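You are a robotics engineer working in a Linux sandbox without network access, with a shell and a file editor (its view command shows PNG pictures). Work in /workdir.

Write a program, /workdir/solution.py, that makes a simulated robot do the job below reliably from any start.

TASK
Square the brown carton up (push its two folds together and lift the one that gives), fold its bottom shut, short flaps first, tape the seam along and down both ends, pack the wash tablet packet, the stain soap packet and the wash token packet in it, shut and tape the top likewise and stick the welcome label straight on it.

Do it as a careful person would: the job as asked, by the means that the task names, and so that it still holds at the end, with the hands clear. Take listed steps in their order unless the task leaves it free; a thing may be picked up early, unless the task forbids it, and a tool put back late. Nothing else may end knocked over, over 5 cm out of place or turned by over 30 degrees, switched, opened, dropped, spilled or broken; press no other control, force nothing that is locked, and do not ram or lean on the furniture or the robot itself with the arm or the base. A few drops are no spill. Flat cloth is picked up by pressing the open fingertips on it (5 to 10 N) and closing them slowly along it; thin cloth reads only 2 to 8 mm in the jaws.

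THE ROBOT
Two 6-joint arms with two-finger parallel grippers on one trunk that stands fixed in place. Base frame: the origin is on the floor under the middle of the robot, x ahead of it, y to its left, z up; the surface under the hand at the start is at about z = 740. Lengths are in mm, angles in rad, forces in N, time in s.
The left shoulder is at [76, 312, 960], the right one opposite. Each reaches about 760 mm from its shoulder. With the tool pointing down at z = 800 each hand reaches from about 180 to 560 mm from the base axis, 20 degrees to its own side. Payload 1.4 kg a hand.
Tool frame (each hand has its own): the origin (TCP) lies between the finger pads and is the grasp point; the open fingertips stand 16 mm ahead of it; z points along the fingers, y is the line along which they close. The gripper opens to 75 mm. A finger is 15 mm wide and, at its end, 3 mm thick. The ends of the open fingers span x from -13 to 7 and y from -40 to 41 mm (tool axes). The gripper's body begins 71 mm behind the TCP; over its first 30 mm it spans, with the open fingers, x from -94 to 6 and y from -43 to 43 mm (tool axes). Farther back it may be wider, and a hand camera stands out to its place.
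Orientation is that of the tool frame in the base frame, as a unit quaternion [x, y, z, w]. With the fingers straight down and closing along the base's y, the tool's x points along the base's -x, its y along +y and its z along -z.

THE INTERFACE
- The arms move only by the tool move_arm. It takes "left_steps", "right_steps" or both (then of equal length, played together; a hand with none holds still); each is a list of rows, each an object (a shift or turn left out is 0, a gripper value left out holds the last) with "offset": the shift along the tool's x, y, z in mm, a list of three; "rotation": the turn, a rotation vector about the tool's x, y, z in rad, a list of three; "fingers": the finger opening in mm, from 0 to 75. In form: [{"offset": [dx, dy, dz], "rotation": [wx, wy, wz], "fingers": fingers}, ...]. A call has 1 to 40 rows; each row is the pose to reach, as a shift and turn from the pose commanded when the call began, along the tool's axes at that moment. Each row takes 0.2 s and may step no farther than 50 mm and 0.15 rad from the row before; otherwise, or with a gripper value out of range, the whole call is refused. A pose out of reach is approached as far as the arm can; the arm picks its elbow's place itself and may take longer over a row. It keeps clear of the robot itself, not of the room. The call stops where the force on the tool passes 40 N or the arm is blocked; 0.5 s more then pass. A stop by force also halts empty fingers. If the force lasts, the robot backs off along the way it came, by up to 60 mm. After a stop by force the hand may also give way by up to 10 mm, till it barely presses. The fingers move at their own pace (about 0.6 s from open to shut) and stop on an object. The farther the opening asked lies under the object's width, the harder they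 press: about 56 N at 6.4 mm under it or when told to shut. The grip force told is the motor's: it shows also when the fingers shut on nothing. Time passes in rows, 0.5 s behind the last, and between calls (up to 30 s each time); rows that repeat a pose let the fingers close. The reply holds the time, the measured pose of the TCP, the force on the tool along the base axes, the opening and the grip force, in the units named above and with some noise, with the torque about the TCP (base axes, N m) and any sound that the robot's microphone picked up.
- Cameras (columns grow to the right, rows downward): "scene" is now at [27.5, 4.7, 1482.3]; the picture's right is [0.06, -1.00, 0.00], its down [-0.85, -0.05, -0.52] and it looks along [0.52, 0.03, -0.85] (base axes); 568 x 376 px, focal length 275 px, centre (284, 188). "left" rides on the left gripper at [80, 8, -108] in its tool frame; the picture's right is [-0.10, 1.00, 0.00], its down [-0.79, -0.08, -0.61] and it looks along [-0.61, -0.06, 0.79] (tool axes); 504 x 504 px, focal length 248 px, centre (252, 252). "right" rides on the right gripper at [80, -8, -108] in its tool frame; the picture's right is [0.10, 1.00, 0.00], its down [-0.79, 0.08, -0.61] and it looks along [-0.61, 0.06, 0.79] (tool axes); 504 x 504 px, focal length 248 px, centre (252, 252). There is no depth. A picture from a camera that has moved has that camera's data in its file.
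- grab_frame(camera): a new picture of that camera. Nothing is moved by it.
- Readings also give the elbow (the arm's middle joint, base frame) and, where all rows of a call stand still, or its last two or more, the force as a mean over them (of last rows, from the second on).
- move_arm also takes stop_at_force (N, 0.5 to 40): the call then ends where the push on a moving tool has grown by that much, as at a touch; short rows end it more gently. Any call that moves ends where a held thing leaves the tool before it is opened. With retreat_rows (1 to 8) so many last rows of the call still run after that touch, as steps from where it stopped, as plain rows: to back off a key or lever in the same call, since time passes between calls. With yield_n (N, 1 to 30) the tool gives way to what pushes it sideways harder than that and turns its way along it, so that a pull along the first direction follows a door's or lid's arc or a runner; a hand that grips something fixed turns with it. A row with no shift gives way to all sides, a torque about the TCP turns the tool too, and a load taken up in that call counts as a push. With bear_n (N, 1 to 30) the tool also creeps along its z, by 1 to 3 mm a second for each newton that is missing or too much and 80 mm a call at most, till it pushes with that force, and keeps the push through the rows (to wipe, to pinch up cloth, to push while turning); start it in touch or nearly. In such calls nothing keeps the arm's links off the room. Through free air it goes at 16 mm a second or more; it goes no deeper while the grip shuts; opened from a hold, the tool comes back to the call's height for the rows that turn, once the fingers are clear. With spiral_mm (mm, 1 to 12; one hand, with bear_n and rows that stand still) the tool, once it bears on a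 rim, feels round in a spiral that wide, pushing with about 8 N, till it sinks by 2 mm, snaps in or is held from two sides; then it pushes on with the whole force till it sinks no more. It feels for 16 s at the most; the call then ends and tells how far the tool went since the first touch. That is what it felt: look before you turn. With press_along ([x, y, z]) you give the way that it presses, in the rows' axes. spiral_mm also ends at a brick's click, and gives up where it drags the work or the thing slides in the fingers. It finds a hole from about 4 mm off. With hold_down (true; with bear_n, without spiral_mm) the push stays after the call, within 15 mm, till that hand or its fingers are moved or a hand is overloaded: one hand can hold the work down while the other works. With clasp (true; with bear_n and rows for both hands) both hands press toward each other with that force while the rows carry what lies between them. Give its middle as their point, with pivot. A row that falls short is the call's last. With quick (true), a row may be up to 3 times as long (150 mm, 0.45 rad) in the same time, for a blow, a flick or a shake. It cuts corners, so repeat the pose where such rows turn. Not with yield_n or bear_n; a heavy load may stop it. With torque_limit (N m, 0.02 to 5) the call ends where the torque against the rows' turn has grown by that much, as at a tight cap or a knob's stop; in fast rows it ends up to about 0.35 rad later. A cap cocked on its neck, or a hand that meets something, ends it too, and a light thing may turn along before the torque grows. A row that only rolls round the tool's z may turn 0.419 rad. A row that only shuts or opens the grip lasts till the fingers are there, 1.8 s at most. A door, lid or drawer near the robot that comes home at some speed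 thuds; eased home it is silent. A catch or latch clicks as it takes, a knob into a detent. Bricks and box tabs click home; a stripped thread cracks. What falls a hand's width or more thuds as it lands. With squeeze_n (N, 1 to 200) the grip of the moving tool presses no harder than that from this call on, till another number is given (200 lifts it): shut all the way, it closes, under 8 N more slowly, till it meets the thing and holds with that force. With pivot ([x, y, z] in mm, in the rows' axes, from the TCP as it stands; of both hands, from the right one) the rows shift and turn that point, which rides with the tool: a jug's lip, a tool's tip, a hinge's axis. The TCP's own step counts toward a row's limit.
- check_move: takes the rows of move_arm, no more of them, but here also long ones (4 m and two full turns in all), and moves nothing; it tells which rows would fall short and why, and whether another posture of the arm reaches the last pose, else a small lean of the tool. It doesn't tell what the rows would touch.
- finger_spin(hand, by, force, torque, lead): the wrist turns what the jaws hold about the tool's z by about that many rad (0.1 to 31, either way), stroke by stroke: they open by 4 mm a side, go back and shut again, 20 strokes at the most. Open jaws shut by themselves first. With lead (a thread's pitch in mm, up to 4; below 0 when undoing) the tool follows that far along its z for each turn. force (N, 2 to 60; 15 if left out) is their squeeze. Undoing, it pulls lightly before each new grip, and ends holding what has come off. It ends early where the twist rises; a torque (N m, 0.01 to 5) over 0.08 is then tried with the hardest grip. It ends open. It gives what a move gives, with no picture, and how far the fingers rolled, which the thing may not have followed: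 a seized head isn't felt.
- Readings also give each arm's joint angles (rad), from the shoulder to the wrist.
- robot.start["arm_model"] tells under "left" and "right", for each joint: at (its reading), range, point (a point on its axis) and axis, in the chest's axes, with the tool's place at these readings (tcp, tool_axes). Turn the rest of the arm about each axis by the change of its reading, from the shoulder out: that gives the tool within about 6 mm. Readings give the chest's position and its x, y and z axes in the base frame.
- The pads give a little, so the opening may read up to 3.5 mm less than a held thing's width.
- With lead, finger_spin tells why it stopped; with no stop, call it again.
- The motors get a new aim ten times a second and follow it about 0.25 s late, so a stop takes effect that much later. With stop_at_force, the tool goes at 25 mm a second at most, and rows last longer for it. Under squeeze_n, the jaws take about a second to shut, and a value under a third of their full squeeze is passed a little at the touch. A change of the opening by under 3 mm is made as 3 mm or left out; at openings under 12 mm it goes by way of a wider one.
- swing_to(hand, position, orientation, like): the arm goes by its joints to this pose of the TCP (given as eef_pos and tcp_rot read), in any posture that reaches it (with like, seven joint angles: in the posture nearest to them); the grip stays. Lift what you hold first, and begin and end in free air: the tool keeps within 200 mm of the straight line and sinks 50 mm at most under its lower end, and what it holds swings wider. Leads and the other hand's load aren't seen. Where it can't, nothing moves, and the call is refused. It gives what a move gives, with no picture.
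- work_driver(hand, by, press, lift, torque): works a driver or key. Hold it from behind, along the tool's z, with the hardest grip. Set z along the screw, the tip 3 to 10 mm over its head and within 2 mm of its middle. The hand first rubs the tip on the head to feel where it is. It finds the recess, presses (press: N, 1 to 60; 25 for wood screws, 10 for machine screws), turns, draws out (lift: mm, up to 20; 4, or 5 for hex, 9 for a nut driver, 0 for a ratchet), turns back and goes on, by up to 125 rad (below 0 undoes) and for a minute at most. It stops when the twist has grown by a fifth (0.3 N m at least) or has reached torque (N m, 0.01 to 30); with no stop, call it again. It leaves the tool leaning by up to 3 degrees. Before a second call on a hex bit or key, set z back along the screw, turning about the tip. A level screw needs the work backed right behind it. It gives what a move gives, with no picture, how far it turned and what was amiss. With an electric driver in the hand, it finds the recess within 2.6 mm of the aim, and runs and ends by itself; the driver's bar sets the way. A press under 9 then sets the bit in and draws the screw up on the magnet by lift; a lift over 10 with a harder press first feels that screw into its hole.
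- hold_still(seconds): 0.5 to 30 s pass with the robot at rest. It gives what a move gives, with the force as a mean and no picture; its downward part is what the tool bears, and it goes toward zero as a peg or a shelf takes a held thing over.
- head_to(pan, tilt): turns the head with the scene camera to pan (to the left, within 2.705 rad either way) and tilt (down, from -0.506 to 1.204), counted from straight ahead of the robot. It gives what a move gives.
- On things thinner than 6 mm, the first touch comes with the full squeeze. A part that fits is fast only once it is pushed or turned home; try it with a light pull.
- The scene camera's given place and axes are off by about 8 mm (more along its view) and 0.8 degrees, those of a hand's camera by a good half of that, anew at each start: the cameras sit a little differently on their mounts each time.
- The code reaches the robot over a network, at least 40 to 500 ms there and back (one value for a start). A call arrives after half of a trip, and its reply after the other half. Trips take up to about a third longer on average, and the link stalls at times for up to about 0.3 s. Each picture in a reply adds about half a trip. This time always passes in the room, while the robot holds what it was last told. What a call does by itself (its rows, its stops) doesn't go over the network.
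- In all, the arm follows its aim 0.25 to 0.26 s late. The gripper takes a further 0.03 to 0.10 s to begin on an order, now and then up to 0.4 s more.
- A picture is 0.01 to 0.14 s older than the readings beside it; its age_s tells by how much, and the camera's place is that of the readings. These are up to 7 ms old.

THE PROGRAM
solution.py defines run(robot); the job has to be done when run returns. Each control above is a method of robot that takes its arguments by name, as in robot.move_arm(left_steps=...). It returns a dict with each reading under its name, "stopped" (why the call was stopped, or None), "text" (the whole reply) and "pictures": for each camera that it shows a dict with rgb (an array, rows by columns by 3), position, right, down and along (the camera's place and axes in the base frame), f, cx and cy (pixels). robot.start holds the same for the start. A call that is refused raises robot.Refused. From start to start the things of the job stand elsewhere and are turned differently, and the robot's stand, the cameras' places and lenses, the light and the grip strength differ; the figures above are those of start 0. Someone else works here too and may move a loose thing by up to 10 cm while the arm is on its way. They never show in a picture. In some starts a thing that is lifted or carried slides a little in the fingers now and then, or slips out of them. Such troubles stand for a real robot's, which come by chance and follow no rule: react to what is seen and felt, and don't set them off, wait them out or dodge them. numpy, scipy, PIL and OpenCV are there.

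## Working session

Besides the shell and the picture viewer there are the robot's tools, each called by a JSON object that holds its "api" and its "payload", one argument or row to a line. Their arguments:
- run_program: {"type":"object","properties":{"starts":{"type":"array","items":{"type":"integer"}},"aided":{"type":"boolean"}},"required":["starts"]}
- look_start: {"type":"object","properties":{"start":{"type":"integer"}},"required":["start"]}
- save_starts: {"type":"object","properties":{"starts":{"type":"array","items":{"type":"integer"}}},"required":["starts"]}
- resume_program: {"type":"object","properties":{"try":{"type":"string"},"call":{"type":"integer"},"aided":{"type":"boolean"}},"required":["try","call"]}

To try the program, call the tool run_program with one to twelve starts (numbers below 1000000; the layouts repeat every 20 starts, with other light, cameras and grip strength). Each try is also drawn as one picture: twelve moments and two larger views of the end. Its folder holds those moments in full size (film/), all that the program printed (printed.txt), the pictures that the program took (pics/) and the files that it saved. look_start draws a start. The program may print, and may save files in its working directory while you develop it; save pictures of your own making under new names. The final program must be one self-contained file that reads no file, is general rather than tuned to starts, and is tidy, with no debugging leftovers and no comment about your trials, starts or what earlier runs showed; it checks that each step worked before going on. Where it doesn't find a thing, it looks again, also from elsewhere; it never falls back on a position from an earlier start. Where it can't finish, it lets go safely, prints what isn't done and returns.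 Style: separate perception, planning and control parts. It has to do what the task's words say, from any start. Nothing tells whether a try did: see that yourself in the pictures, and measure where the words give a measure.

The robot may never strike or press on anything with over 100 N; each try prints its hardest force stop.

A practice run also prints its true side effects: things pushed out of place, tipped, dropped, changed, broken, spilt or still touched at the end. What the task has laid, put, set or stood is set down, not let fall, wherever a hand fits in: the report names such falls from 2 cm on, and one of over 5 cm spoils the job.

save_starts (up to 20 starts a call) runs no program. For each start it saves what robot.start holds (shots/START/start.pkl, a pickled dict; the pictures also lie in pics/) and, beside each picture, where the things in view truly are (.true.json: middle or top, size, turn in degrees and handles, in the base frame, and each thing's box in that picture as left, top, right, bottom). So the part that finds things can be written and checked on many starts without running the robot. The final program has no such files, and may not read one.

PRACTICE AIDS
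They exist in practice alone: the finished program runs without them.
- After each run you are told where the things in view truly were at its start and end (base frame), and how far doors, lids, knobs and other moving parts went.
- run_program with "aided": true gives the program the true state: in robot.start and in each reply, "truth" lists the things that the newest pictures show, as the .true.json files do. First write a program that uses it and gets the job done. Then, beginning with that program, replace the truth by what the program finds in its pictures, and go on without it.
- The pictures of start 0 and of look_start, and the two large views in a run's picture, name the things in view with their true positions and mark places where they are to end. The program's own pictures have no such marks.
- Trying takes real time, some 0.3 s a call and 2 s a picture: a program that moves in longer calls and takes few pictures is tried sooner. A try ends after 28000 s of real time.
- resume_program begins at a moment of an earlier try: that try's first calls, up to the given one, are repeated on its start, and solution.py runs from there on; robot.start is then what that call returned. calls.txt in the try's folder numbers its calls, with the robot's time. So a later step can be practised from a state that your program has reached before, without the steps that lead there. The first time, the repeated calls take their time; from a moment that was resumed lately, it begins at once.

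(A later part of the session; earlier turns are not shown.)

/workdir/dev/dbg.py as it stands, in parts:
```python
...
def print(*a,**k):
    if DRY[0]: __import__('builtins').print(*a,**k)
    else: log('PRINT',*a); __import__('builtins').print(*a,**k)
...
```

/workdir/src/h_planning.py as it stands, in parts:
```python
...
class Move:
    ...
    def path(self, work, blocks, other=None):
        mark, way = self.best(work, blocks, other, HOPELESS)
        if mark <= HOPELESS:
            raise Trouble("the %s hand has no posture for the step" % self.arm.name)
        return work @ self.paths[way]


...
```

{"api": "run_program", "payload": {
  "starts": [78,79,80,81,82,83,84,85,86,87,88,89]
}}

```text
start 78: the program ran to its end; ended at 1210 s after 750 calls; force stops 1, the hardest at 40 N; side effects: none; picture: runs/116_start78/film.png
truly, at the start (base frame, mm): brown carton middle [416.0, 54.0, 742.0], turned -64.0 degrees; wash tablet packet middle [472.0, 404.0, 758.0], turned 29.0 degrees; brown carton inside top [376.0, 35.0, 818.0], turned -64.0 degrees; stain soap packet middle [348.0, 387.0, 755.0], turned -90.0 degrees; wash token packet middle [355.0, 242.0, 755.0], turned 94.0 degrees; welcome label middle [584.0, -263.0, 815.0], turned -73.0 degrees; brown carton front bottom flap middle [336.0, 15.0, 742.0], turned to 0.0 degrees (shut 90.0, open 0.0); brown carton left bottom flap middle [324.0, 49.0, 748.0], turned to 0.0 degrees (shut 90.0, open 0.0); brown carton back bottom flap middle [402.0, -119.0, 751.0], turned to 0.0 degrees (shut 90.0, open 0.0); brown carton left wall middle [401.0, 86.0, 748.0], turned to 2.0 degrees (shut 90.0, open 0.0); brown carton back wall middle [481.0, -81.0, 751.0], turned to 178.0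 degrees (shut 90.0, open 0.0); brown carton left top flap middle [477.0, 123.0, 748.0], turned to 0.0 degrees (shut 90.0, open 0.0); brown carton front top flap middle [496.0, 93.0, 742.0], turned to 0.0 degrees (shut 90.0, open 0.0); brown carton back top flap middle [561.0, -42.0, 751.0], turned to 0.0 degrees (shut 90.0, open 0.0)
truly, at the end (base frame, mm): brown carton middle [376.0, 177.0, 792.0], turned 1.0 degrees; welcome label middle [376.0, 135.0, 845.0], turned -89.0 degrees; brown carton front top flap middle [377.0, 139.0, 843.0], turned to 90.5 degrees (shut 90.0, open 0.0); red tape gun middle [520.0, -475.0, 769.0], turned -26.0 degrees; brown carton left top flap middle [307.0, 100.0, 834.0], turned to 97.0 degrees (shut 90.0, open 0.0)
truly, parts that move: brown carton front bottom flap turns from 90 (shut) to 0 (open) degrees: 0 at the start, 0 to 90.5 on the way, 90.1 at the end; brown carton left bottom flap turns from 90 (shut) to 0 (open) degrees: 0 at the start, 0 to 166.2 on the way, 89.9 at the end; brown carton back bottom flap turns from 90 (shut) to 0 (open) degrees: 0 at the start, -3.3 to 90.5 on the way, 90 at the end; brown carton left wall turns from 90 (shut) to 0 (open) degrees: 2 at the start, 2 to 135 on the way, 87.4 at the end; brown carton back wall turns from 90 (shut) to 0 (open) degrees: 178 at the start, 45 to 178 on the way, 92.6 at the end; brown carton left top flap turns from 90 (shut) to 0 (open) degrees: 0 at the start, 0 to 169.1 on the way, 97 at the end; brown carton front top flap turns from 90 (shut) to 0 (open) degrees: 0 at the start, -2.8 to 90.5 on the way, 90.5 at the end; brown carton back top flap turns from 90 (shut) to 0 (open) degrees: 0 at the start, -2.6 to 90.4 on the way, 90.2 at the end
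Trouble (stick the label on): a move ended early: stopped in row 9 (left hand): the force on the tool passed its limit at 40 N (the readings are from after the stop); the commanded pose is now the measured one.
Done.

start 79: the program ran to its end; ended at 1424 s after 789 calls; force stops 0; side effects: none; picture: runs/116_start79/film.png
truly, at the start (base frame, mm): brown carton middle [286.0, 103.0, 742.0], turned -73.0 degrees; wash tablet packet middle [508.0, 314.0, 758.0], turned -95.0 degrees; brown carton inside top [243.0, 90.0, 818.0], turned -73.0 degrees; stain soap packet middle [339.0, 452.0, 755.0], turned 150.0 degrees; wash token packet middle [400.0, 327.0, 755.0], turned -4.0 degrees; welcome label middle [490.0, -211.0, 815.0], turned -100.0 degrees; brown carton back wall middle [330.0, -40.0, 751.0], turned to 178.0 degrees (shut 90.0, open 0.0); brown carton back bottom flap middle [246.0, -66.0, 751.0], turned to 0.0 degrees (shut 90.0, open 0.0); brown carton front bottom flap middle [201.0, 77.0, 742.0], turned to 0.0 degrees (shut 90.0, open 0.0); brown carton left wall middle [276.0, 137.0, 748.0], turned to 2.0 degrees (shut 90.0, open 0.0); brown carton left bottom flap middle [194.0, 112.0, 748.0], turned to 0.0 degrees (shut 90.0, open 0.0); brown carton back top flap middle [415.0, -13.0, 751.0], turned to 0.0 degrees (shut 90.0, open 0.0); brown carton front top flap middle [371.0, 130.0, 742.0], turned to 0.0 degrees (shut 90.0, open 0.0); brown carton left top flap middle [357.0, 162.0, 748.0], turned to 0.0 degrees (shut 90.0, open 0.0); label feeder middle [515.0, -216.0, 777.0], turned -100.0 degrees; leaflet middle [684.0, 102.0, 873.0], turned -88.0 degrees
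truly, at the end (base frame, mm): brown carton middle [408.0, 15.0, 792.0], turned 179.0 degrees; welcome label middle [402.0, 60.0, 845.0], turned -91.0 degrees; red tape gun middle [352.0, -409.0, 769.0], turned 13.0 degrees; brown carton back top flap middle [403.0, 130.0, 843.0], turned to 90.4 degrees (shut 90.0, open 0.0); brown carton back wall middle [403.0, 168.0, 792.0], turned to 92.6 degrees (shut 90.0, open 0.0); label feeder middle [515.0, -216.0, 777.0], turned -100.0 degrees; brown carton right top flap middle [332.0, 94.0, 834.0], turned to 97.0 degrees (shut 90.0, open 0.0)
truly, parts that move: brown carton back wall turns from 90 (shut) to 0 (open) degrees: 178 at the start, 45 to 178 on the way, 92.6 at the end; brown carton back bottom flap turns from 90 (shut) to 0 (open) degrees: 0 at the start, -2.9 to 90.5 on the way, 90.1 at the end; brown carton front bottom flap turns from 90 (shut) to 0 (open) degrees: 0 at the start, 0 to 90.5 on the way, 90.1 at the end; brown carton left wall turns from 90 (shut) to 0 (open) degrees: 2 at the start, 2 to 135 on the way, 87.4 at the end; brown carton left bottom flap turns from 90 (shut) to 0 (open) degrees: 0 at the start, -0.3 to 165.4 on the way, 89.7 at the end; brown carton back top flap turns from 90 (shut) to 0 (open) degrees: 0 at the start, -1.5 to 90.5 on the way, 90.4 at the end; brown carton front top flap turns from 90 (shut) to 0 (open) degrees: 0 at the start, -1.9 to 90.4 on the way, 90.3 at the end; brown carton left top flap turns from 90 (shut) to 0 (open) degrees: 0 at the start, 0 to 162.4 on the way, 93.3 at the end
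Trouble (turn the carton over): the left hand has no posture for the step.
Done.

start 80: the program ran to its end; ended at 1348 s after 769 calls; force stops 0; side effects: none; picture: runs/116_start80/film.png
truly, at the start (base frame, mm): brown carton middle [422.0, -38.0, 742.0], turned 7.0 degrees; wash tablet packet middle [613.0, 256.0, 758.0], turned -152.0 degrees; brown carton inside top [427.0, -82.0, 818.0], turned 7.0 degrees; stain soap packet middle [381.0, 224.0, 755.0], turned -80.0 degrees; wash token packet middle [487.0, 267.0, 755.0], turned -64.0 degrees; welcome label middle [566.0, -255.0, 815.0], turned -84.0 degrees; brown carton left bottom flap middle [396.0, -126.0, 748.0], turned to 0.0 degrees (shut 90.0, open 0.0); brown carton left wall middle [387.0, -42.0, 748.0], turned to 2.0 degrees (shut 90.0, open 0.0); brown carton front bottom flap middle [432.0, -126.0, 742.0], turned to 0.0 degrees (shut 90.0, open 0.0); brown carton left top flap middle [377.0, 42.0, 748.0], turned to 0.0 degrees (shut 90.0, open 0.0); brown carton front top flap middle [412.0, 50.0, 742.0], turned to 0.0 degrees (shut 90.0, open 0.0); brown carton back wall middle [571.0, -21.0, 751.0], turned to 178.0 degrees (shut 90.0, open 0.0); brown carton back bottom flap middle [581.0, -109.0, 751.0], turned to 0.0 degrees (shut 90.0, open 0.0); brown carton back top flap middle [560.0, 67.0, 751.0], turned to 0.0 degrees (shut 90.0, open 0.0); label feeder middle [592.0, -252.0, 777.0], turned -84.0 degrees; brown carton right top flap middle [596.0, 67.0, 744.0], turned to -0.0 degrees (shut 90.0, open 0.0)
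truly, at the end (base frame, mm): brown carton middle [434.0, 167.0, 792.0], turned 11.0 degrees; welcome label middle [444.0, 126.0, 845.0], turned -79.0 degrees; red tape gun middle [425.0, -509.0, 769.0], turned -5.0 degrees; brown carton front top flap middle [441.0, 129.0, 843.0], turned to 90.4 degrees (shut 90.0, open 0.0); label feeder middle [592.0, -252.0, 777.0], turned -84.0 degrees; brown carton left top flap middle [380.0, 79.0, 835.0], turned to 96.1 degrees (shut 90.0, open 0.0)
truly, parts that move: brown carton left bottom flap turns from 90 (shut) to 0 (open) degrees: 0 at the start, -0.3 to 170.6 on the way, 89.9 at the end; brown carton left wall turns from 90 (shut) to 0 (open) degrees: 2 at the start, 2 to 135 on the way, 87.4 at the end; brown carton front bottom flap turns from 90 (shut) to 0 (open) degrees: 0 at the start, -0.6 to 90.5 on the way, 90.1 at the end; brown carton left top flap turns from 90 (shut) to 0 (open) degrees: 0 at the start, 0 to 166.1 on the way, 96.1 at the end; brown carton front top flap turns from 90 (shut) to 0 (open) degrees: 0 at the start, -1.7 to 90.5 on the way, 90.4 at the end; brown carton back wall turns from 90 (shut) to 0 (open) degrees: 178 at the start, 45 to 178 on the way, 92.6 at the end; brown carton back bottom flap turns from 90 (shut) to 0 (open) degrees: 0 at the start, -2 to 90.5 on the way, 90 at the end; brown carton back top flap turns from 90 (shut) to 0 (open) degrees: 0 at the start, -2.6 to 90.4 on the way, 90.1 at the end
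Done.

start 81: the program ran to its end; ended at 1383 s after 777 calls; force stops 0; side effects: none; picture: runs/116_start81/film.png
truly, at the start (base frame, mm): brown carton middle [287.0, 55.0, 742.0], turned -76.0 degrees; wash tablet packet middle [471.0, 342.0, 758.0], turned 126.0 degrees; brown carton inside top [244.0, 44.0, 818.0], turned -76.0 degrees; stain soap packet middle [250.0, 331.0, 755.0], turned -26.0 degrees; wash token packet middle [440.0, 140.0, 755.0], turned 70.0 degrees; welcome label middle [464.0, -340.0, 815.0], turned -85.0 degrees; brown carton back wall middle [324.0, -90.0, 751.0], turned to 178.0 degrees (shut 90.0, open 0.0); brown carton back bottom flap middle [238.0, -112.0, 751.0], turned to 0.0 degrees (shut 90.0, open 0.0); brown carton front bottom flap middle [201.0, 33.0, 742.0], turned to 0.0 degrees (shut 90.0, open 0.0); brown carton back top flap middle [410.0, -68.0, 751.0], turned to 0.0 degrees (shut 90.0, open 0.0); brown carton left wall middle [278.0, 89.0, 748.0], turned to 2.0 degrees (shut 90.0, open 0.0); brown carton left bottom flap middle [196.0, 68.0, 748.0], turned to 0.0 degrees (shut 90.0, open 0.0); brown carton left top flap middle [360.0, 110.0, 748.0], turned to 0.0 degrees (shut 90.0, open 0.0); brown carton front top flap middle [373.0, 77.0, 742.0], turned to 0.0 degrees (shut 90.0, open 0.0); label feeder middle [490.0, -338.0, 777.0], turned -85.0 degrees; leaflet middle [664.0, 40.0, 873.0], turned -94.0 degrees
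truly, at the end (base frame, mm): brown carton middle [367.0, 115.0, 792.0], turned 28.0 degrees; welcome label middle [425.0, 19.0, 845.0], turned -63.0 degrees; label feeder middle [490.0, -338.0, 777.0], turned -85.0 degrees; red tape gun middle [433.0, -518.0, 769.0], turned -7.0 degrees; brown carton front top flap middle [386.0, 82.0, 843.0], turned to 90.3 degrees (shut 90.0, open 0.0)
truly, parts that move: brown carton back wall turns from 90 (shut) to 0 (open) degrees: 178 at the start, 45 to 178 on the way, 92.6 at the end; brown carton back bottom flap turns from 90 (shut) to 0 (open) degrees: 0 at the start, -2.4 to 90.4 on the way, 90 at the end; brown carton front bottom flap turns from 90 (shut) to 0 (open) degrees: 0 at the start, 0 to 90.5 on the way, 90 at the end; brown carton back top flap turns from 90 (shut) to 0 (open) degrees: 0 at the start, -2 to 90.4 on the way, 90.3 at the end; brown carton left wall turns from 90 (shut) to 0 (open) degrees: 2 at the start, 2 to 135 on the way, 87.4 at the end; brown carton left bottom flap turns from 90 (shut) to 0 (open) degrees: 0 at the start, -0.1 to 166.4 on the way, 89.9 at the end; brown carton left top flap turns from 90 (shut) to 0 (open) degrees: 0 at the start, 0 to 165.2 on the way, 95.7 at the end; brown carton front top flap turns from 90 (shut) to 0 (open) degrees: 0 at the start, -2.2 to 90.5 on the way, 90.3 at the end
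Done.

start 82: the program ran to its end; ended at 1231 s after 726 calls; force stops 0; side effects: none; picture: runs/116_start82/film.png
truly, at the start (base frame, mm): brown carton middle [334.0, 103.0, 742.0], turned -88.0 degrees; wash tablet packet middle [406.0, 318.0, 758.0], turned 73.0 degrees; brown carton inside top [289.0, 102.0, 818.0], turned -88.0 degrees; stain soap packet middle [351.0, 425.0, 755.0], turned -156.0 degrees; wash token packet middle [246.0, 266.0, 755.0], turned -65.0 degrees; welcome label middle [516.0, -228.0, 815.0], turned -92.0 degrees; brown carton back bottom flap middle [249.0, -49.0, 751.0], turned to 0.0 degrees (shut 90.0, open 0.0); brown carton back wall middle [338.0, -47.0, 751.0], turned to 178.0 degrees (shut 90.0, open 0.0); brown carton front bottom flap middle [245.0, 101.0, 742.0], turned to 0.0 degrees (shut 90.0, open 0.0); brown carton left bottom flap middle [248.0, 136.0, 748.0], turned to 0.0 degrees (shut 90.0, open 0.0); brown carton left wall middle [333.0, 138.0, 748.0], turned to 2.0 degrees (shut 90.0, open 0.0); brown carton back top flap middle [427.0, -44.0, 751.0], turned to 0.0 degrees (shut 90.0, open 0.0); brown carton front top flap middle [422.0, 106.0, 742.0], turned to 0.0 degrees (shut 90.0, open 0.0); brown carton left top flap middle [417.0, 141.0, 748.0], turned to 0.0 degrees (shut 90.0, open 0.0); label feeder middle [542.0, -229.0, 777.0], turned -92.0 degrees; leaflet middle [645.0, 157.0, 873.0], turned -80.0 degrees
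truly, at the end (base frame, mm): brown carton middle [387.0, 108.0, 792.0], turned 12.0 degrees; welcome label middle [397.0, 68.0, 845.0], turned -77.0 degrees; red tape gun middle [470.0, -408.0, 769.0], turned -3.0 degrees; label feeder middle [542.0, -229.0, 777.0], turned -92.0 degrees; brown carton front top flap middle [395.0, 71.0, 843.0], turned to 90.3 degrees (shut 90.0, open 0.0)
truly, parts that move: brown carton back bottom flap turns from 90 (shut) to 0 (open) degrees: 0 at the start, -2.2 to 90.4 on the way, 90 at the end; brown carton back wall turns from 90 (shut) to 0 (open) degrees: 178 at the start, 45 to 178 on the way, 92.6 at the end; brown carton front bottom flap turns from 90 (shut) to 0 (open) degrees: 0 at the start, 0 to 90.4 on the way, 90.1 at the end; brown carton left bottom flap turns from 90 (shut) to 0 (open) degrees: 0 at the start, 0 to 165.1 on the way, 89.9 at the end; brown carton left wall turns from 90 (shut) to 0 (open) degrees: 2 at the start, 2 to 135 on the way, 87.4 at the end; brown carton back top flap turns from 90 (shut) to 0 (open) degrees: 0 at the start, -2 to 90.4 on the way, 90.3 at the end; brown carton front top flap turns from 90 (shut) to 0 (open) degrees: 0 at the start, -1.9 to 90.4 on the way, 90.3 at the end; brown carton left top flap turns from 90 (shut) to 0 (open) degrees: 0 at the start, 0 to 167.4 on the way, 92.8 at the end
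Done.

start 83: the program ran to its end; ended at 1234 s after 744 calls; force stops 0; side effects: none; picture: runs/116_start83/film.png
truly, at the start (base frame, mm): brown carton middle [343.0, 122.0, 742.0], turned -92.0 degrees; wash tablet packet middle [589.0, 393.0, 758.0], turned 78.0 degrees; brown carton inside top [298.0, 124.0, 818.0], turned -92.0 degrees; stain soap packet middle [597.0, 152.0, 755.0], turned -116.0 degrees; wash token packet middle [431.0, 313.0, 755.0], turned -158.0 degrees; welcome label middle [426.0, -238.0, 815.0], turned -89.0 degrees; brown carton back bottom flap middle [249.0, -25.0, 751.0], turned to 0.0 degrees (shut 90.0, open 0.0); brown carton back wall middle [338.0, -28.0, 751.0], turned to 178.0 degrees (shut 90.0, open 0.0); brown carton back top flap middle [427.0, -30.0, 751.0], turned to 0.0 degrees (shut 90.0, open 0.0); brown carton left wall middle [344.0, 157.0, 748.0], turned to 2.0 degrees (shut 90.0, open 0.0); brown carton front bottom flap middle [254.0, 125.0, 742.0], turned to 0.0 degrees (shut 90.0, open 0.0); brown carton left bottom flap middle [259.0, 160.0, 748.0], turned to 0.0 degrees (shut 90.0, open 0.0); brown carton left top flap middle [429.0, 155.0, 748.0], turned to 0.0 degrees (shut 90.0, open 0.0); brown carton front top flap middle [431.0, 119.0, 742.0], turned to 0.0 degrees (shut 90.0, open 0.0); label feeder middle [452.0, -238.0, 777.0], turned -89.0 degrees; red tape gun middle [397.0, -412.0, 769.0], turned -12.0 degrees
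truly, at the end (base frame, mm): brown carton middle [391.0, 169.0, 792.0], turned 12.0 degrees; welcome label middle [401.0, 129.0, 845.0], turned -78.0 degrees; red tape gun middle [394.0, -412.0, 769.0], turned -12.0 degrees; label feeder middle [452.0, -238.0, 777.0], turned -89.0 degrees; brown carton front top flap middle [399.0, 132.0, 843.0], turned to 90.4 degrees (shut 90.0, open 0.0); brown carton left top flap middle [337.0, 81.0, 835.0], turned to 95.8 degrees (shut 90.0, open 0.0)
truly, parts that move: brown carton back bottom flap turns from 90 (shut) to 0 (open) degrees: 0 at the start, -1.5 to 90.5 on the way, 90 at the end; brown carton back wall turns from 90 (shut) to 0 (open) degrees: 178 at the start, 45 to 178 on the way, 92.6 at the end; brown carton back top flap turns from 90 (shut) to 0 (open) degrees: 0 at the start, -2.8 to 90.4 on the way, 90.3 at the end; brown carton left wall turns from 90 (shut) to 0 (open) degrees: 2 at the start, 2 to 135 on the way, 87.4 at the end; brown carton front bottom flap turns from 90 (shut) to 0 (open) degrees: 0 at the start, 0 to 90.5 on the way, 90.1 at the end; brown carton left bottom flap turns from 90 (shut) to 0 (open) degrees: 0 at the start, 0 to 169.6 on the way, 90 at the end; brown carton left top flap turns from 90 (shut) to 0 (open) degrees: 0 at the start, 0 to 169.2 on the way, 95.8 at the end; brown carton front top flap turns from 90 (shut) to 0 (open) degrees: 0 at the start, -2.5 to 90.5 on the way, 90.4 at the end
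Done.

start 84: the program ran to its end; ended at 1419 s after 759 calls; force stops 1, the hardest at 40 N; side effects: none; picture: runs/116_start84/film.png
truly, at the start (base frame, mm): wash tablet packet middle [298.0, 231.0, 758.0], turned -72.0 degrees; brown carton inside top [280.0, 4.0, 818.0], turned -108.0 degrees; stain soap packet middle [359.0, 350.0, 755.0], turned 21.0 degrees; wash token packet middle [541.0, 126.0, 755.0], turned -7.0 degrees; welcome label middle [517.0, -298.0, 815.0], turned -104.0 degrees; brown carton back wall middle [276.0, -153.0, 751.0], turned to 178.0 degrees (shut 90.0, open 0.0); brown carton front bottom flap middle [238.0, 17.0, 742.0], turned to 0.0 degrees (shut 90.0, open 0.0); brown carton left wall middle [333.0, 23.0, 748.0], turned to 2.0 degrees (shut 90.0, open 0.0); brown carton back bottom flap middle [191.0, -125.0, 751.0], turned to 0.0 degrees (shut 90.0, open 0.0); brown carton left bottom flap middle [252.0, 50.0, 748.0], turned to 0.0 degrees (shut 90.0, open 0.0); brown carton front top flap middle [407.0, -38.0, 742.0], turned to 0.0 degrees (shut 90.0, open 0.0); brown carton back top flap middle [360.0, -180.0, 751.0], turned to 0.0 degrees (shut 90.0, open 0.0); brown carton left top flap middle [414.0, -3.0, 748.0], turned to 0.0 degrees (shut 90.0, open 0.0); label feeder middle [542.0, -305.0, 777.0], turned -104.0 degrees
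truly, at the end (base frame, mm): welcome label middle [401.0, 33.0, 845.0], turned -89.0 degrees; red tape gun middle [345.0, -517.0, 769.0], turned 2.0 degrees; label feeder middle [542.0, -305.0, 777.0], turned -104.0 degrees; brown carton back top flap middle [399.0, 100.0, 843.0], turned to 90.4 degrees (shut 90.0, open 0.0); brown carton back wall middle [399.0, 138.0, 792.0], turned to 92.6 degrees (shut 90.0, open 0.0)
truly, parts that move: brown carton back wall turns from 90 (shut) to 0 (open) degrees: 178 at the start, 46.1 to 178 on the way, 92.6 at the end; brown carton front bottom flap turns from 90 (shut) to 0 (open) degrees: 0 at the start, 0 to 90.5 on the way, 90 at the end; brown carton left wall turns from 90 (shut) to 0 (open) degrees: 2 at the start, 2 to 133.9 on the way, 87.4 at the end; brown carton back bottom flap turns from 90 (shut) to 0 (open) degrees: 0 at the start, -3.6 to 90.5 on the way, 90 at the end; brown carton left bottom flap turns from 90 (shut) to 0 (open) degrees: 0 at the start, -0.4 to 171 on the way, 89.7 at the end; brown carton front top flap turns from 90 (shut) to 0 (open) degrees: 0 at the start, -2.9 to 90.4 on the way, 90.3 at the end; brown carton back top flap turns from 90 (shut) to 0 (open) degrees: 0 at the start, -2.6 to 90.5 on the way, 90.4 at the end; brown carton left top flap turns from 90 (shut) to 0 (open) degrees: 0 at the start, -1.4 to 162.1 on the way, 92.8 at the end
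Done.

start 85: the program ran to its end; ended at 1234 s after 763 calls; force stops 0; side effects: none; picture: runs/116_start85/film.png
truly, at the start (base frame, mm): brown carton middle [345.0, 70.0, 742.0], turned -90.0 degrees; wash tablet packet middle [429.0, 314.0, 758.0], turned -83.0 degrees; brown carton inside top [300.0, 70.0, 818.0], turned -90.0 degrees; stain soap packet middle [321.0, 269.0, 755.0], turned 101.0 degrees; wash token packet middle [545.0, 335.0, 755.0], turned 8.0 degrees; welcome label middle [440.0, -285.0, 815.0], turned -90.0 degrees; brown carton back bottom flap middle [256.0, -80.0, 751.0], turned to 0.0 degrees (shut 90.0, open 0.0); brown carton back wall middle [345.0, -80.0, 751.0], turned to 178.0 degrees (shut 90.0, open 0.0); brown carton front bottom flap middle [256.0, 70.0, 742.0], turned to 0.0 degrees (shut 90.0, open 0.0); brown carton left wall middle [345.0, 105.0, 748.0], turned to 2.0 degrees (shut 90.0, open 0.0); brown carton left bottom flap middle [260.0, 105.0, 748.0], turned to 0.0 degrees (shut 90.0, open 0.0); brown carton back top flap middle [434.0, -80.0, 751.0], turned to 0.0 degrees (shut 90.0, open 0.0); brown carton left top flap middle [430.0, 105.0, 748.0], turned to 0.0 degrees (shut 90.0, open 0.0); brown carton front top flap middle [434.0, 70.0, 742.0], turned to 0.0 degrees (shut 90.0, open 0.0); label feeder middle [466.0, -285.0, 777.0], turned -90.0 degrees; leaflet middle [684.0, 50.0, 873.0], turned -90.0 degrees
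truly, at the end (base frame, mm): brown carton middle [391.0, 152.0, 792.0], turned 1.0 degrees; welcome label middle [392.0, 111.0, 845.0], turned -89.0 degrees; red tape gun middle [353.0, -439.0, 769.0], turned -2.0 degrees; label feeder middle [466.0, -285.0, 777.0], turned -90.0 degrees; brown carton front top flap middle [391.0, 114.0, 843.0], turned to 90.4 degrees (shut 90.0, open 0.0)
truly, parts that move: brown carton back bottom flap turns from 90 (shut) to 0 (open) degrees: 0 at the start, -2 to 90.4 on the way, 90 at the end; brown carton back wall turns from 90 (shut) to 0 (open) degrees: 178 at the start, 45 to 178 on the way, 92.6 at the end; brown carton front bottom flap turns from 90 (shut) to 0 (open) degrees: 0 at the start, 0 to 90.5 on the way, 90.1 at the end; brown carton left wall turns from 90 (shut) to 0 (open) degrees: 2 at the start, 2 to 135 on the way, 87.4 at the end; brown carton left bottom flap turns from 90 (shut) to 0 (open) degrees: 0 at the start, -0.2 to 166.3 on the way, 89.7 at the end; brown carton back top flap turns from 90 (shut) to 0 (open) degrees: 0 at the start, -0.9 to 90.4 on the way, 90.2 at the end; brown carton left top flap turns from 90 (shut) to 0 (open) degrees: 0 at the start, 0 to 166.5 on the way, 96.8 at the end; brown carton front top flap turns from 90 (shut) to 0 (open) degrees: 0 at the start, -2.7 to 90.5 on the way, 90.4 at the end
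Done.

start 86: the program ran to its end; ended at 1316 s after 760 calls; force stops 0; side effects: none; picture: runs/116_start86/film.png
truly, at the start (base frame, mm): brown carton middle [282.0, 65.0, 742.0], turned -63.0 degrees; wash tablet packet middle [458.0, 297.0, 758.0], turned -94.0 degrees; brown carton inside top [242.0, 45.0, 818.0], turned -63.0 degrees; stain soap packet middle [273.0, 295.0, 755.0], turned -131.0 degrees; wash token packet middle [517.0, 146.0, 755.0], turned -36.0 degrees; welcome label middle [402.0, -262.0, 815.0], turned -114.0 degrees; brown carton back bottom flap middle [270.0, -108.0, 751.0], turned to 0.0 degrees (shut 90.0, open 0.0); brown carton back wall middle [349.0, -69.0, 751.0], turned to 178.0 degrees (shut 90.0, open 0.0); brown carton front bottom flap middle [202.0, 25.0, 742.0], turned to 0.0 degrees (shut 90.0, open 0.0); brown carton left bottom flap middle [190.0, 59.0, 748.0], turned to 0.0 degrees (shut 90.0, open 0.0); brown carton left wall middle [266.0, 97.0, 748.0], turned to 2.0 degrees (shut 90.0, open 0.0); brown carton back top flap middle [428.0, -29.0, 751.0], turned to 0.0 degrees (shut 90.0, open 0.0); brown carton front top flap middle [361.0, 105.0, 742.0], turned to 0.0 degrees (shut 90.0, open 0.0); brown carton left top flap middle [342.0, 135.0, 748.0], turned to 0.0 degrees (shut 90.0, open 0.0); label feeder middle [426.0, -272.0, 777.0], turned -114.0 degrees
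truly, at the end (base frame, mm): brown carton middle [378.0, 167.0, 792.0], turned 13.0 degrees; welcome label middle [386.0, 127.0, 845.0], turned -78.0 degrees; red tape gun middle [414.0, -443.0, 769.0], turned -1.0 degrees; label feeder middle [426.0, -272.0, 777.0], turned -114.0 degrees; brown carton front top flap middle [387.0, 130.0, 843.0], turned to 90.4 degrees (shut 90.0, open 0.0); brown carton left top flap middle [326.0, 78.0, 836.0], turned to 95.0 degrees (shut 90.0, open 0.0)
truly, parts that move: brown carton back bottom flap turns from 90 (shut) to 0 (open) degrees: 0 at the start, -2.5 to 90.4 on the way, 90 at the end; brown carton back wall turns from 90 (shut) to 0 (open) degrees: 178 at the start, 45 to 178 on the way, 92.6 at the end; brown carton front bottom flap turns from 90 (shut) to 0 (open) degrees: 0 at the start, -0.2 to 90.4 on the way, 90 at the end; brown carton left bottom flap turns from 90 (shut) to 0 (open) degrees: 0 at the start, 0 to 163.9 on the way, 89.8 at the end; brown carton left wall turns from 90 (shut) to 0 (open) degrees: 2 at the start, 2 to 135 on the way, 87.4 at the end; brown carton back top flap turns from 90 (shut) to 0 (open) degrees: 0 at the start, -2.8 to 90.3 on the way, 90.2 at the end; brown carton front top flap turns from 90 (shut) to 0 (open) degrees: 0 at the start, -2.7 to 90.5 on the way, 90.4 at the end; brown carton left top flap turns from 90 (shut) to 0 (open) degrees: 0 at the start, 0 to 165.3 on the way, 95 at the end
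Done.

start 87: the program ran to its end; ended at 1340 s after 756 calls; force stops 0; side effects: none; picture: runs/116_start87/film.png
truly, at the start (base frame, mm): brown carton middle [390.0, 8.0, 742.0], turned -74.0 degrees; wash tablet packet middle [590.0, 48.0, 758.0], turned -78.0 degrees; brown carton inside top [347.0, -4.0, 818.0], turned -74.0 degrees; stain soap packet middle [366.0, 242.0, 755.0], turned -95.0 degrees; wash token packet middle [494.0, 202.0, 755.0], turned 11.0 degrees; welcome label middle [596.0, -309.0, 815.0], turned -103.0 degrees; brown carton back bottom flap middle [346.0, -161.0, 751.0], turned to 0.0 degrees (shut 90.0, open 0.0); brown carton left bottom flap middle [299.0, 18.0, 748.0], turned to 0.0 degrees (shut 90.0, open 0.0); brown carton left wall middle [381.0, 42.0, 748.0], turned to 2.0 degrees (shut 90.0, open 0.0); brown carton back wall middle [431.0, -136.0, 751.0], turned to 178.0 degrees (shut 90.0, open 0.0); brown carton front bottom flap middle [305.0, -16.0, 742.0], turned to 0.0 degrees (shut 90.0, open 0.0); brown carton left top flap middle [462.0, 65.0, 748.0], turned to 0.0 degrees (shut 90.0, open 0.0); brown carton back top flap middle [517.0, -112.0, 751.0], turned to 0.0 degrees (shut 90.0, open 0.0); brown carton front top flap middle [476.0, 32.0, 742.0], turned to 0.0 degrees (shut 90.0, open 0.0); label feeder middle [622.0, -315.0, 777.0], turned -103.0 degrees
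truly, at the end (base frame, mm): brown carton middle [416.0, 18.0, 792.0], turned -169.0 degrees; welcome label middle [394.0, 129.0, 845.0], turned -80.0 degrees; red tape gun middle [454.0, -514.0, 769.0], turned 3.0 degrees; brown carton back top flap middle [387.0, 130.0, 843.0], turned to 90.5 degrees (shut 90.0, open 0.0); brown carton back wall middle [380.0, 167.0, 792.0], turned to 92.6 degrees (shut 90.0, open 0.0); label feeder middle [622.0, -315.0, 777.0], turned -103.0 degrees; brown carton right top flap middle [325.0, 80.0, 834.0], turned to 97.9 degrees (shut 90.0, open 0.0)
truly, parts that move: brown carton back bottom flap turns from 90 (shut) to 0 (open) degrees: 0 at the start, -2.7 to 90.4 on the way, 90 at the end; brown carton left bottom flap turns from 90 (shut) to 0 (open) degrees: 0 at the start, -0.4 to 165.6 on the way, 89.7 at the end; brown carton left wall turns from 90 (shut) to 0 (open) degrees: 2 at the start, 2 to 135 on the way, 87.4 at the end; brown carton back wall turns from 90 (shut) to 0 (open) degrees: 178 at the start, 45 to 178 on the way, 92.6 at the end; brown carton front bottom flap turns from 90 (shut) to 0 (open) degrees: 0 at the start, -0.6 to 90.4 on the way, 90 at the end; brown carton left top flap turns from 90 (shut) to 0 (open) degrees: 0 at the start, 0 to 168.2 on the way, 96 at the end; brown carton back top flap turns from 90 (shut) to 0 (open) degrees: 0 at the start, -2.4 to 90.6 on the way, 90.5 at the end; brown carton front top flap turns from 90 (shut) to 0 (open) degrees: 0 at the start, -2.3 to 90.5 on the way, 90.3 at the end
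Done.

start 88: the program ran to its end; ended at 1436 s after 753 calls; force stops 0; side effects: none; picture: runs/116_start88/film.png
truly, at the start (base frame, mm): brown carton middle [476.0, 97.0, 742.0], turned -90.0 degrees; wash tablet packet middle [575.0, 414.0, 758.0], turned -31.0 degrees; brown carton inside top [431.0, 97.0, 818.0], turned -90.0 degrees; stain soap packet middle [348.0, 355.0, 755.0], turned 94.0 degrees; wash token packet middle [683.0, 122.0, 755.0], turned -36.0 degrees; welcome label middle [590.0, -235.0, 815.0], turned -90.0 degrees; brown carton back bottom flap middle [387.0, -53.0, 751.0], turned to 0.0 degrees (shut 90.0, open 0.0); brown carton front bottom flap middle [387.0, 97.0, 742.0], turned to 0.0 degrees (shut 90.0, open 0.0); brown carton back wall middle [476.0, -53.0, 751.0], turned to 178.0 degrees (shut 90.0, open 0.0); brown carton left bottom flap middle [391.0, 132.0, 748.0], turned to 0.0 degrees (shut 90.0, open 0.0); brown carton left wall middle [476.0, 132.0, 748.0], turned to 2.0 degrees (shut 90.0, open 0.0); brown carton back top flap middle [564.0, -53.0, 751.0], turned to 0.0 degrees (shut 90.0, open 0.0); brown carton front top flap middle [565.0, 97.0, 742.0], turned to 0.0 degrees (shut 90.0, open 0.0); brown carton left top flap middle [561.0, 132.0, 748.0], turned to 0.0 degrees (shut 90.0, open 0.0); label feeder middle [616.0, -235.0, 777.0], turned -90.0 degrees
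truly, at the end (base frame, mm): welcome label middle [442.0, 106.0, 845.0], turned -81.0 degrees; red tape gun middle [517.0, -389.0, 769.0], turned -3.0 degrees; brown carton back top flap middle [441.0, 111.0, 843.0], turned to 90.4 degrees (shut 90.0, open 0.0); brown carton back wall middle [435.0, 149.0, 792.0], turned to 92.6 degrees (shut 90.0, open 0.0)
truly, parts that move: brown carton back bottom flap turns from 90 (shut) to 0 (open) degrees: 0 at the start, -4.5 to 90.5 on the way, 90 at the end; brown carton front bottom flap turns from 90 (shut) to 0 (open) degrees: 0 at the start, -1.2 to 90.5 on the way, 90 at the end; brown carton back wall turns from 90 (shut) to 0 (open) degrees: 178 at the start, 51.9 to 178 on the way, 92.6 at the end; brown carton left bottom flap turns from 90 (shut) to 0 (open) degrees: 0 at the start, -0.5 to 170.3 on the way, 89.7 at the end; brown carton left wall turns from 90 (shut) to 0 (open) degrees: 2 at the start, 2 to 128.1 on the way, 87.4 at the end; brown carton back top flap turns from 90 (shut) to 0 (open) degrees: 0 at the start, -1.5 to 90.5 on the way, 90.4 at the end; brown carton front top flap turns from 90 (shut) to 0 (open) degrees: 0 at the start, -1.6 to 90.4 on the way, 90.2 at the end; brown carton left top flap turns from 90 (shut) to 0 (open) degrees: 0 at the start, 0 to 160 on the way, 92.1 at the end
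Done.

start 89: the program ran to its end; ended at 1234 s after 727 calls; force stops 0; side effects: none; picture: runs/116_start89/film.png
truly, at the start (base frame, mm): brown carton middle [343.0, 38.0, 742.0], turned -77.0 degrees; wash tablet packet middle [454.0, 390.0, 758.0], turned 51.0 degrees; brown carton inside top [299.0, 29.0, 818.0], turned -77.0 degrees; stain soap packet middle [581.0, 218.0, 755.0], turned -74.0 degrees; wash token packet middle [429.0, 257.0, 755.0], turned 173.0 degrees; welcome label middle [575.0, -240.0, 815.0], turned -100.0 degrees; brown carton back bottom flap middle [289.0, -127.0, 751.0], turned to 0.0 degrees (shut 90.0, open 0.0); brown carton front bottom flap middle [256.0, 19.0, 742.0], turned to 0.0 degrees (shut 90.0, open 0.0); brown carton left bottom flap middle [252.0, 54.0, 748.0], turned to 0.0 degrees (shut 90.0, open 0.0); brown carton back wall middle [376.0, -108.0, 751.0], turned to 178.0 degrees (shut 90.0, open 0.0); brown carton left wall middle [335.0, 73.0, 748.0], turned to 2.0 degrees (shut 90.0, open 0.0); brown carton back top flap middle [462.0, -88.0, 751.0], turned to 0.0 degrees (shut 90.0, open 0.0); brown carton left top flap middle [418.0, 91.0, 748.0], turned to 0.0 degrees (shut 90.0, open 0.0); brown carton front top flap middle [429.0, 58.0, 742.0], turned to 0.0 degrees (shut 90.0, open 0.0); label feeder middle [601.0, -245.0, 777.0], turned -100.0 degrees
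truly, at the end (base frame, mm): brown carton middle [415.0, -7.0, 792.0], turned -169.0 degrees; welcome label middle [385.0, 101.0, 845.0], turned -78.0 degrees; red tape gun middle [451.0, -473.0, 769.0], turned -16.0 degrees; brown carton back top flap middle [385.0, 105.0, 843.0], turned to 90.4 degrees (shut 90.0, open 0.0); brown carton back wall middle [378.0, 143.0, 792.0], turned to 92.6 degrees (shut 90.0, open 0.0); label feeder middle [601.0, -245.0, 777.0], turned -100.0 degrees
truly, parts that move: brown carton back bottom flap turns from 90 (shut) to 0 (open) degrees: 0 at the start, -2.3 to 90.4 on the way, 90 at the end; brown carton front bottom flap turns from 90 (shut) to 0 (open) degrees: 0 at the start, -0.5 to 90.4 on the way, 90 at the end; brown carton left bottom flap turns from 90 (shut) to 0 (open) degrees: 0 at the start, -0.4 to 165 on the way, 89.7 at the end; brown carton back wall turns from 90 (shut) to 0 (open) degrees: 178 at the start, 45 to 178 on the way, 92.6 at the end; brown carton left wall turns from 90 (shut) to 0 (open) degrees: 2 at the start, 2 to 135 on the way, 87.4 at the end; brown carton back top flap turns from 90 (shut) to 0 (open) degrees: 0 at the start, -2.6 to 90.5 on the way, 90.4 at the end; brown carton left top flap turns from 90 (shut) to 0 (open) degrees: 0 at the start, 0 to 163.3 on the way, 92.4 at the end; brown carton front top flap turns from 90 (shut) to 0 (open) degrees: 0 at the start, -2.3 to 90.4 on the way, 90.2 at the end
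Done.
```

```bash
cd /workdir/runs; ls 116_start78 116_start78/film; ls 116_start78/pics | tail -5; python3 -c "
from PIL import Image
import glob
for f in sorted(glob.glob('116_start78/film/*'))[-3:]: print(f, Image.open(f).size)"
```

```text
116_start78:
calls.txt
film
film.png
pics
printed.txt
solution.py

116_start78/film:
00_0s.png
01_203s.png
02_404s.png
03_626s.png
04_701s.png
05_797s.png
06_879s.png
07_995s.png
08_1030s.png
09_1077s.png
10_1135s.png
11_1210s.png
781_scene.png
782_left.json
782_left.png
783_right.json
783_right.png
116_start78/film/09_1077s.png (640, 400)
116_start78/film/10_1135s.png (640, 400)
116_start78/film/11_1210s.png (640, 400)
```

View /workdir/runs/116_start78/film.png

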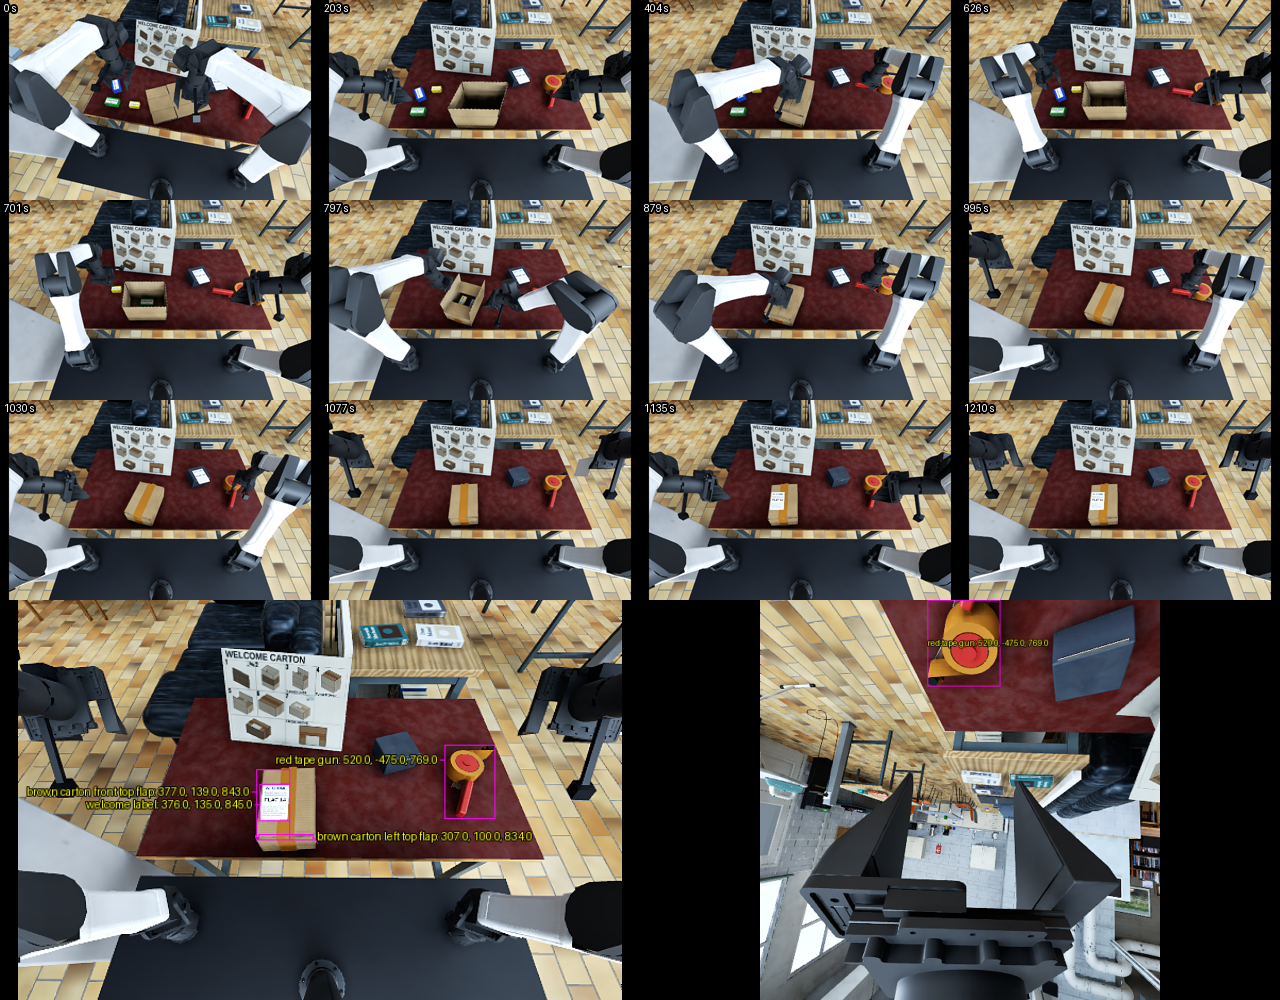

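```bash
cd /workdir/runs; sed -n '1,3p;300,312p' 116_start78/calls.txt | cut -c1-200; ls 116_start78/pics | grep -c scene.png; cat ../dev/pv.py
```

```text
1 0.8 s swing_to
2 2.8 s move_arm
3 3.6 s swing_to
300 446.3 s move_arm
301 448.5 s move_arm
302 450.6 s move_arm
303 452.1 s move_arm
304 453.8 s move_arm
305 455.3 s move_arm
306 456.9 s move_arm
307 458.5 s move_arm
308 459.9 s move_arm
309 461.3 s move_arm
310 462.7 s move_arm
311 464.9 s move_arm
312 468.7 s move_arm
83
import cv2,glob,sys,os,numpy as np
def picat(run,call):
    d='/workdir/runs/'+run
    F=sorted(glob.glob(d+'/pics/*.png'),key=lambda s:int(os.path.basename(s).split('_')[0]))
    calls=[int(l.split()[0]) for l in open(d+'/calls.txt') if 'grab_frame' in l]; calls=calls[-len(F):]
    return dict(zip(calls,F[-len(calls):]))[call]
if __name__=='__main__':
    I=[]
    for a in sys.argv[1:]:
        r,c=a.split(':'); I.append(cv2.imread(picat(r,int(c))))
    h=max(i.shape[0] for i in I); w=max(i.shape[1] for i in I); I=[np.pad(i,((0,h-i.shape[0]),(0,w-i.shape[1]),(0,0))) for i in I]
    n=min(3,len(I)) if len(I)!=4 else 2; I+=[I[0]*0]*(-len(I)%n)
    cv2.imwrite('/tmp/a.png',np.vstack([np.hstack(I[i:i+n]) for i in range(0,len(I),n)]))
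```

```bash
cd /workdir/dev; cat > sheet.py <<'E'
import cv2,glob,sys,os,numpy as np
def row(d):
    F=sorted(glob.glob(d+'/pics/*.png'),key=lambda s:int(os.path.basename(s).split('_')[0]))
    calls=[int(l.split()[0]) for l in open(d+'/calls.txt') if 'grab_frame' in l]; F=F[-len(calls):]
    kind=''.join(os.path.basename(f).split('_')[1][0] for f in F)
    import re
    gaps=[i+1 for i in range(len(calls)-1) if calls[i+1]-calls[i]>45]
    pack=max((m for m in re.finditer('[sl]+',kind) if m.start()>gaps[0]),key=lambda m:m[0].count('l'))
    k=pack.start()+pack[0].rindex('lss')
    first=[g for g in gaps if g<pack.start()][-1]
    a=kind.index('slr',first)
    def crop(f):
        I=cv2.imread(f); return cv2.resize(I[95:275,170:400],(384,300),interpolation=cv2.INTER_CUBIC)
    hand=cv2.resize(np.clip((cv2.imread(F[k])[20:340,90:410]/255.)**.6*255,0,255).astype('uint8'),(300,300),interpolation=cv2.INTER_AREA)
    R=np.hstack([crop(F[a]),hand,crop(F[kind.rindex('s')])])
    cv2.putText(R,d.split('start')[-1],(4,22),0,.8,(0,255,255),2); return cv2.resize(R,None,fx=.72,fy=.72,interpolation=cv2.INTER_AREA)
R=[row(d) for d in sorted(glob.glob('/workdir/runs/%s_start*'%sys.argv[1]),key=lambda d:int(d.split('start')[-1]))]
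R+=[R[0]*0]*(len(R)%2)
cv2.imwrite('/tmp/a.png',np.vstack([np.hstack(R[i:i+2]) for i in range(0,len(R),2)]))
E
python3 sheet.py 116
```

```text
(no output)
```

View /tmp/a.png

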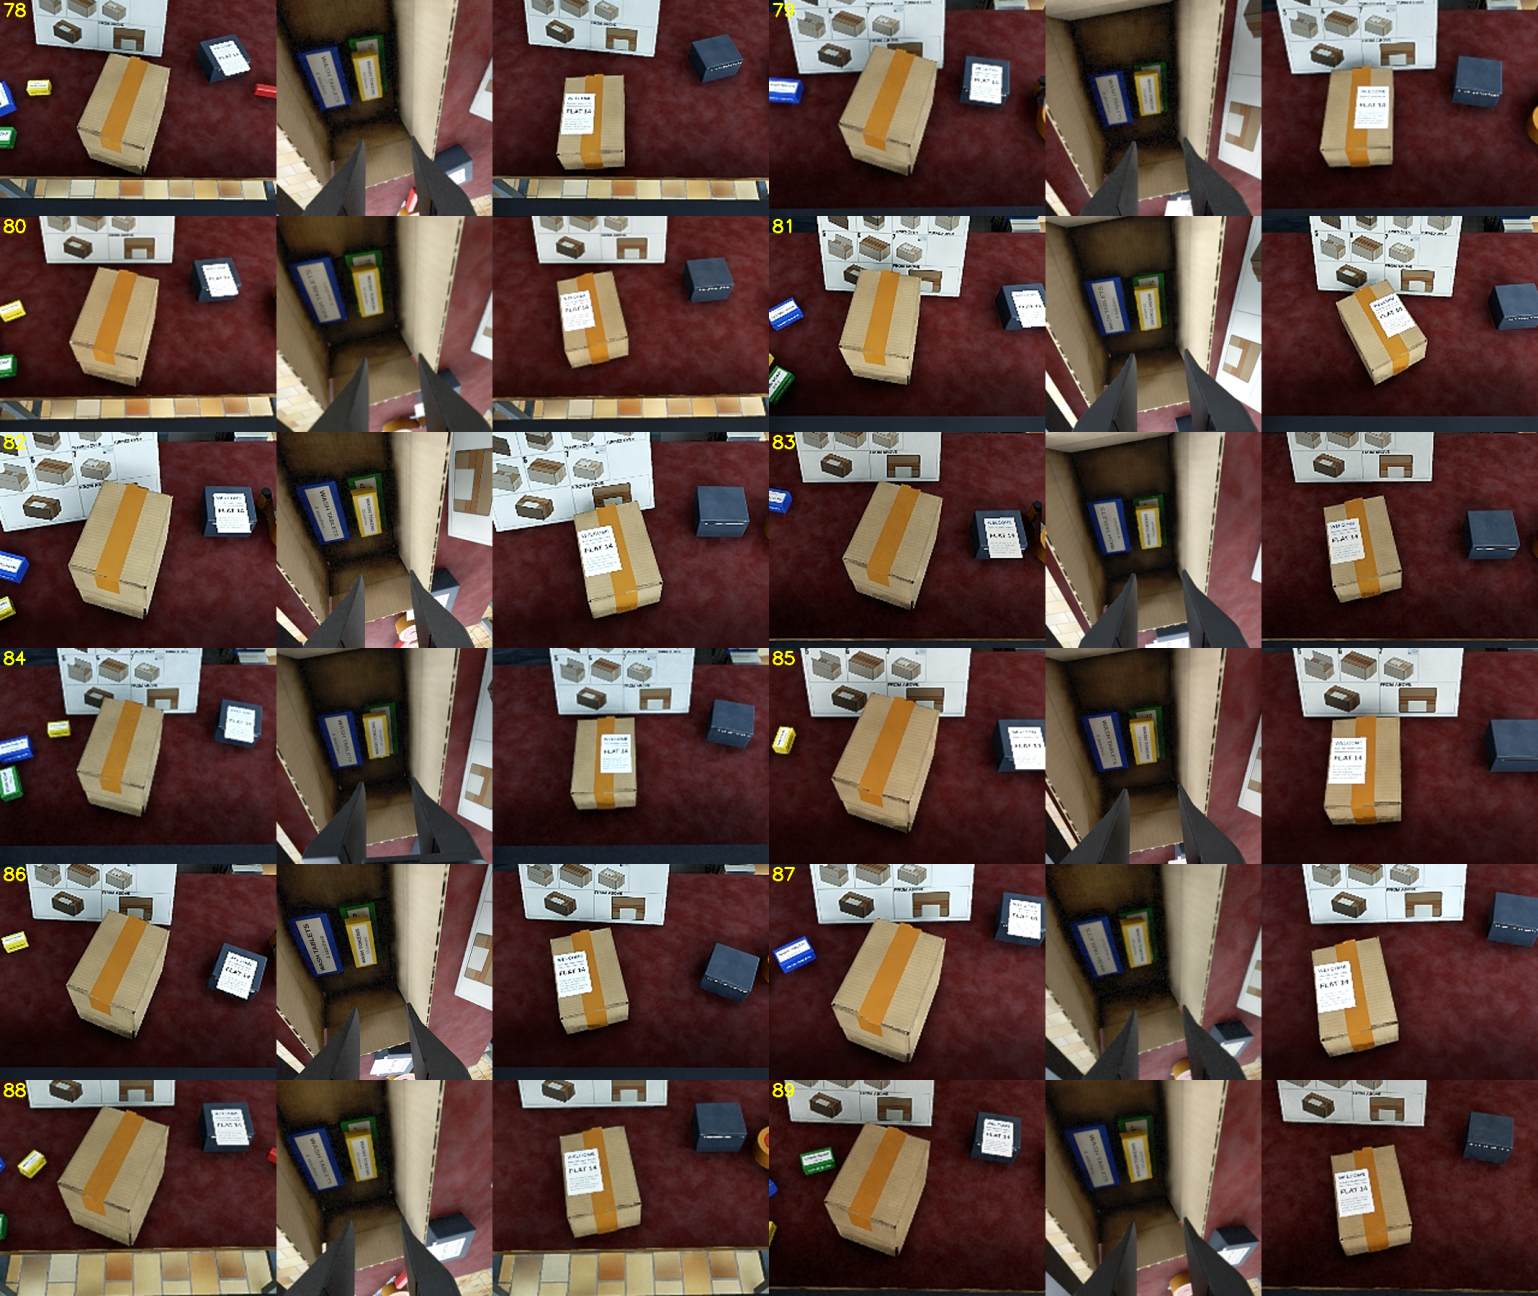

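```bash
cd /workdir; cp solution.py solution_116.py; cd runs; for f in 10[5-9]_*/log.txt 11[0-5]_*/log.txt; do awk -v f=$f '/^STEP|^====/{s=$0} /HALT.*force/{print f, s, "|", p, "|", substr($0,1,50)} {p=$0}' $f; done | cut -c1-230; echo; for f in 11[2-5]_*/log.txt; do grep -h "^RAISE" $f | cut -c1-75 | sed 's/row [0-9]*//'; done | sort | uniq -c | sort -rn
```

```text
108_start45/log.txt STEP peel_label  |    #837 t1342 r [ 414 -280  829] lag [10  0 13] F [0 0 0] w 5.9 m0.39 |    HALT stopped in row 1 (right hand): the force o
112_start48/log.txt STEP carry_low right tape gun  |    #277 t391 r [ 464 -396  759] lag [12  3 62] F [ 1 -1 -1] w 21.9 m0.41 |    HALT stopped in row 1 (right hand): the force o
115_start73/log.txt STEP smooth_label |    #771 t1279 l [387 117 843] lag [ 40  41 -47] F [0 0 0] w 0.0 m0.49 |    HALT stopped in row 38 (left hand): the force o

      6 RAISE a move ended early: left hand out of reach, approached as far as the 
      3 RAISE a long flap has not stayed bent fold_long_flap:2582 < fold_shut:2524 
      2 RAISE a move ended early: right hand out of reach, approached as far as the
      1 RAISE the wash tablet packet was missed take:2170 < lower_in:2632 < pack:26
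      1 RAISE the wash tablet packet was missed take:2169 < carry_low:2207 < park:2
      1 RAISE the tape gun has slid in the fingers check_grip:2726 < lay_strip:2735
      1 RAISE the stain soap packet cannot be got out of the way park:2611 < clear_
      1 RAISE the left hand has no posture for the step path:1135 < ways:2136 < pla
      1 RAISE a move ended early: stopped in  (left hand): the force on the t
      1 RAISE a long flap has not stayed bent fold_long_flap:2577 < fold_shut:2519 
```

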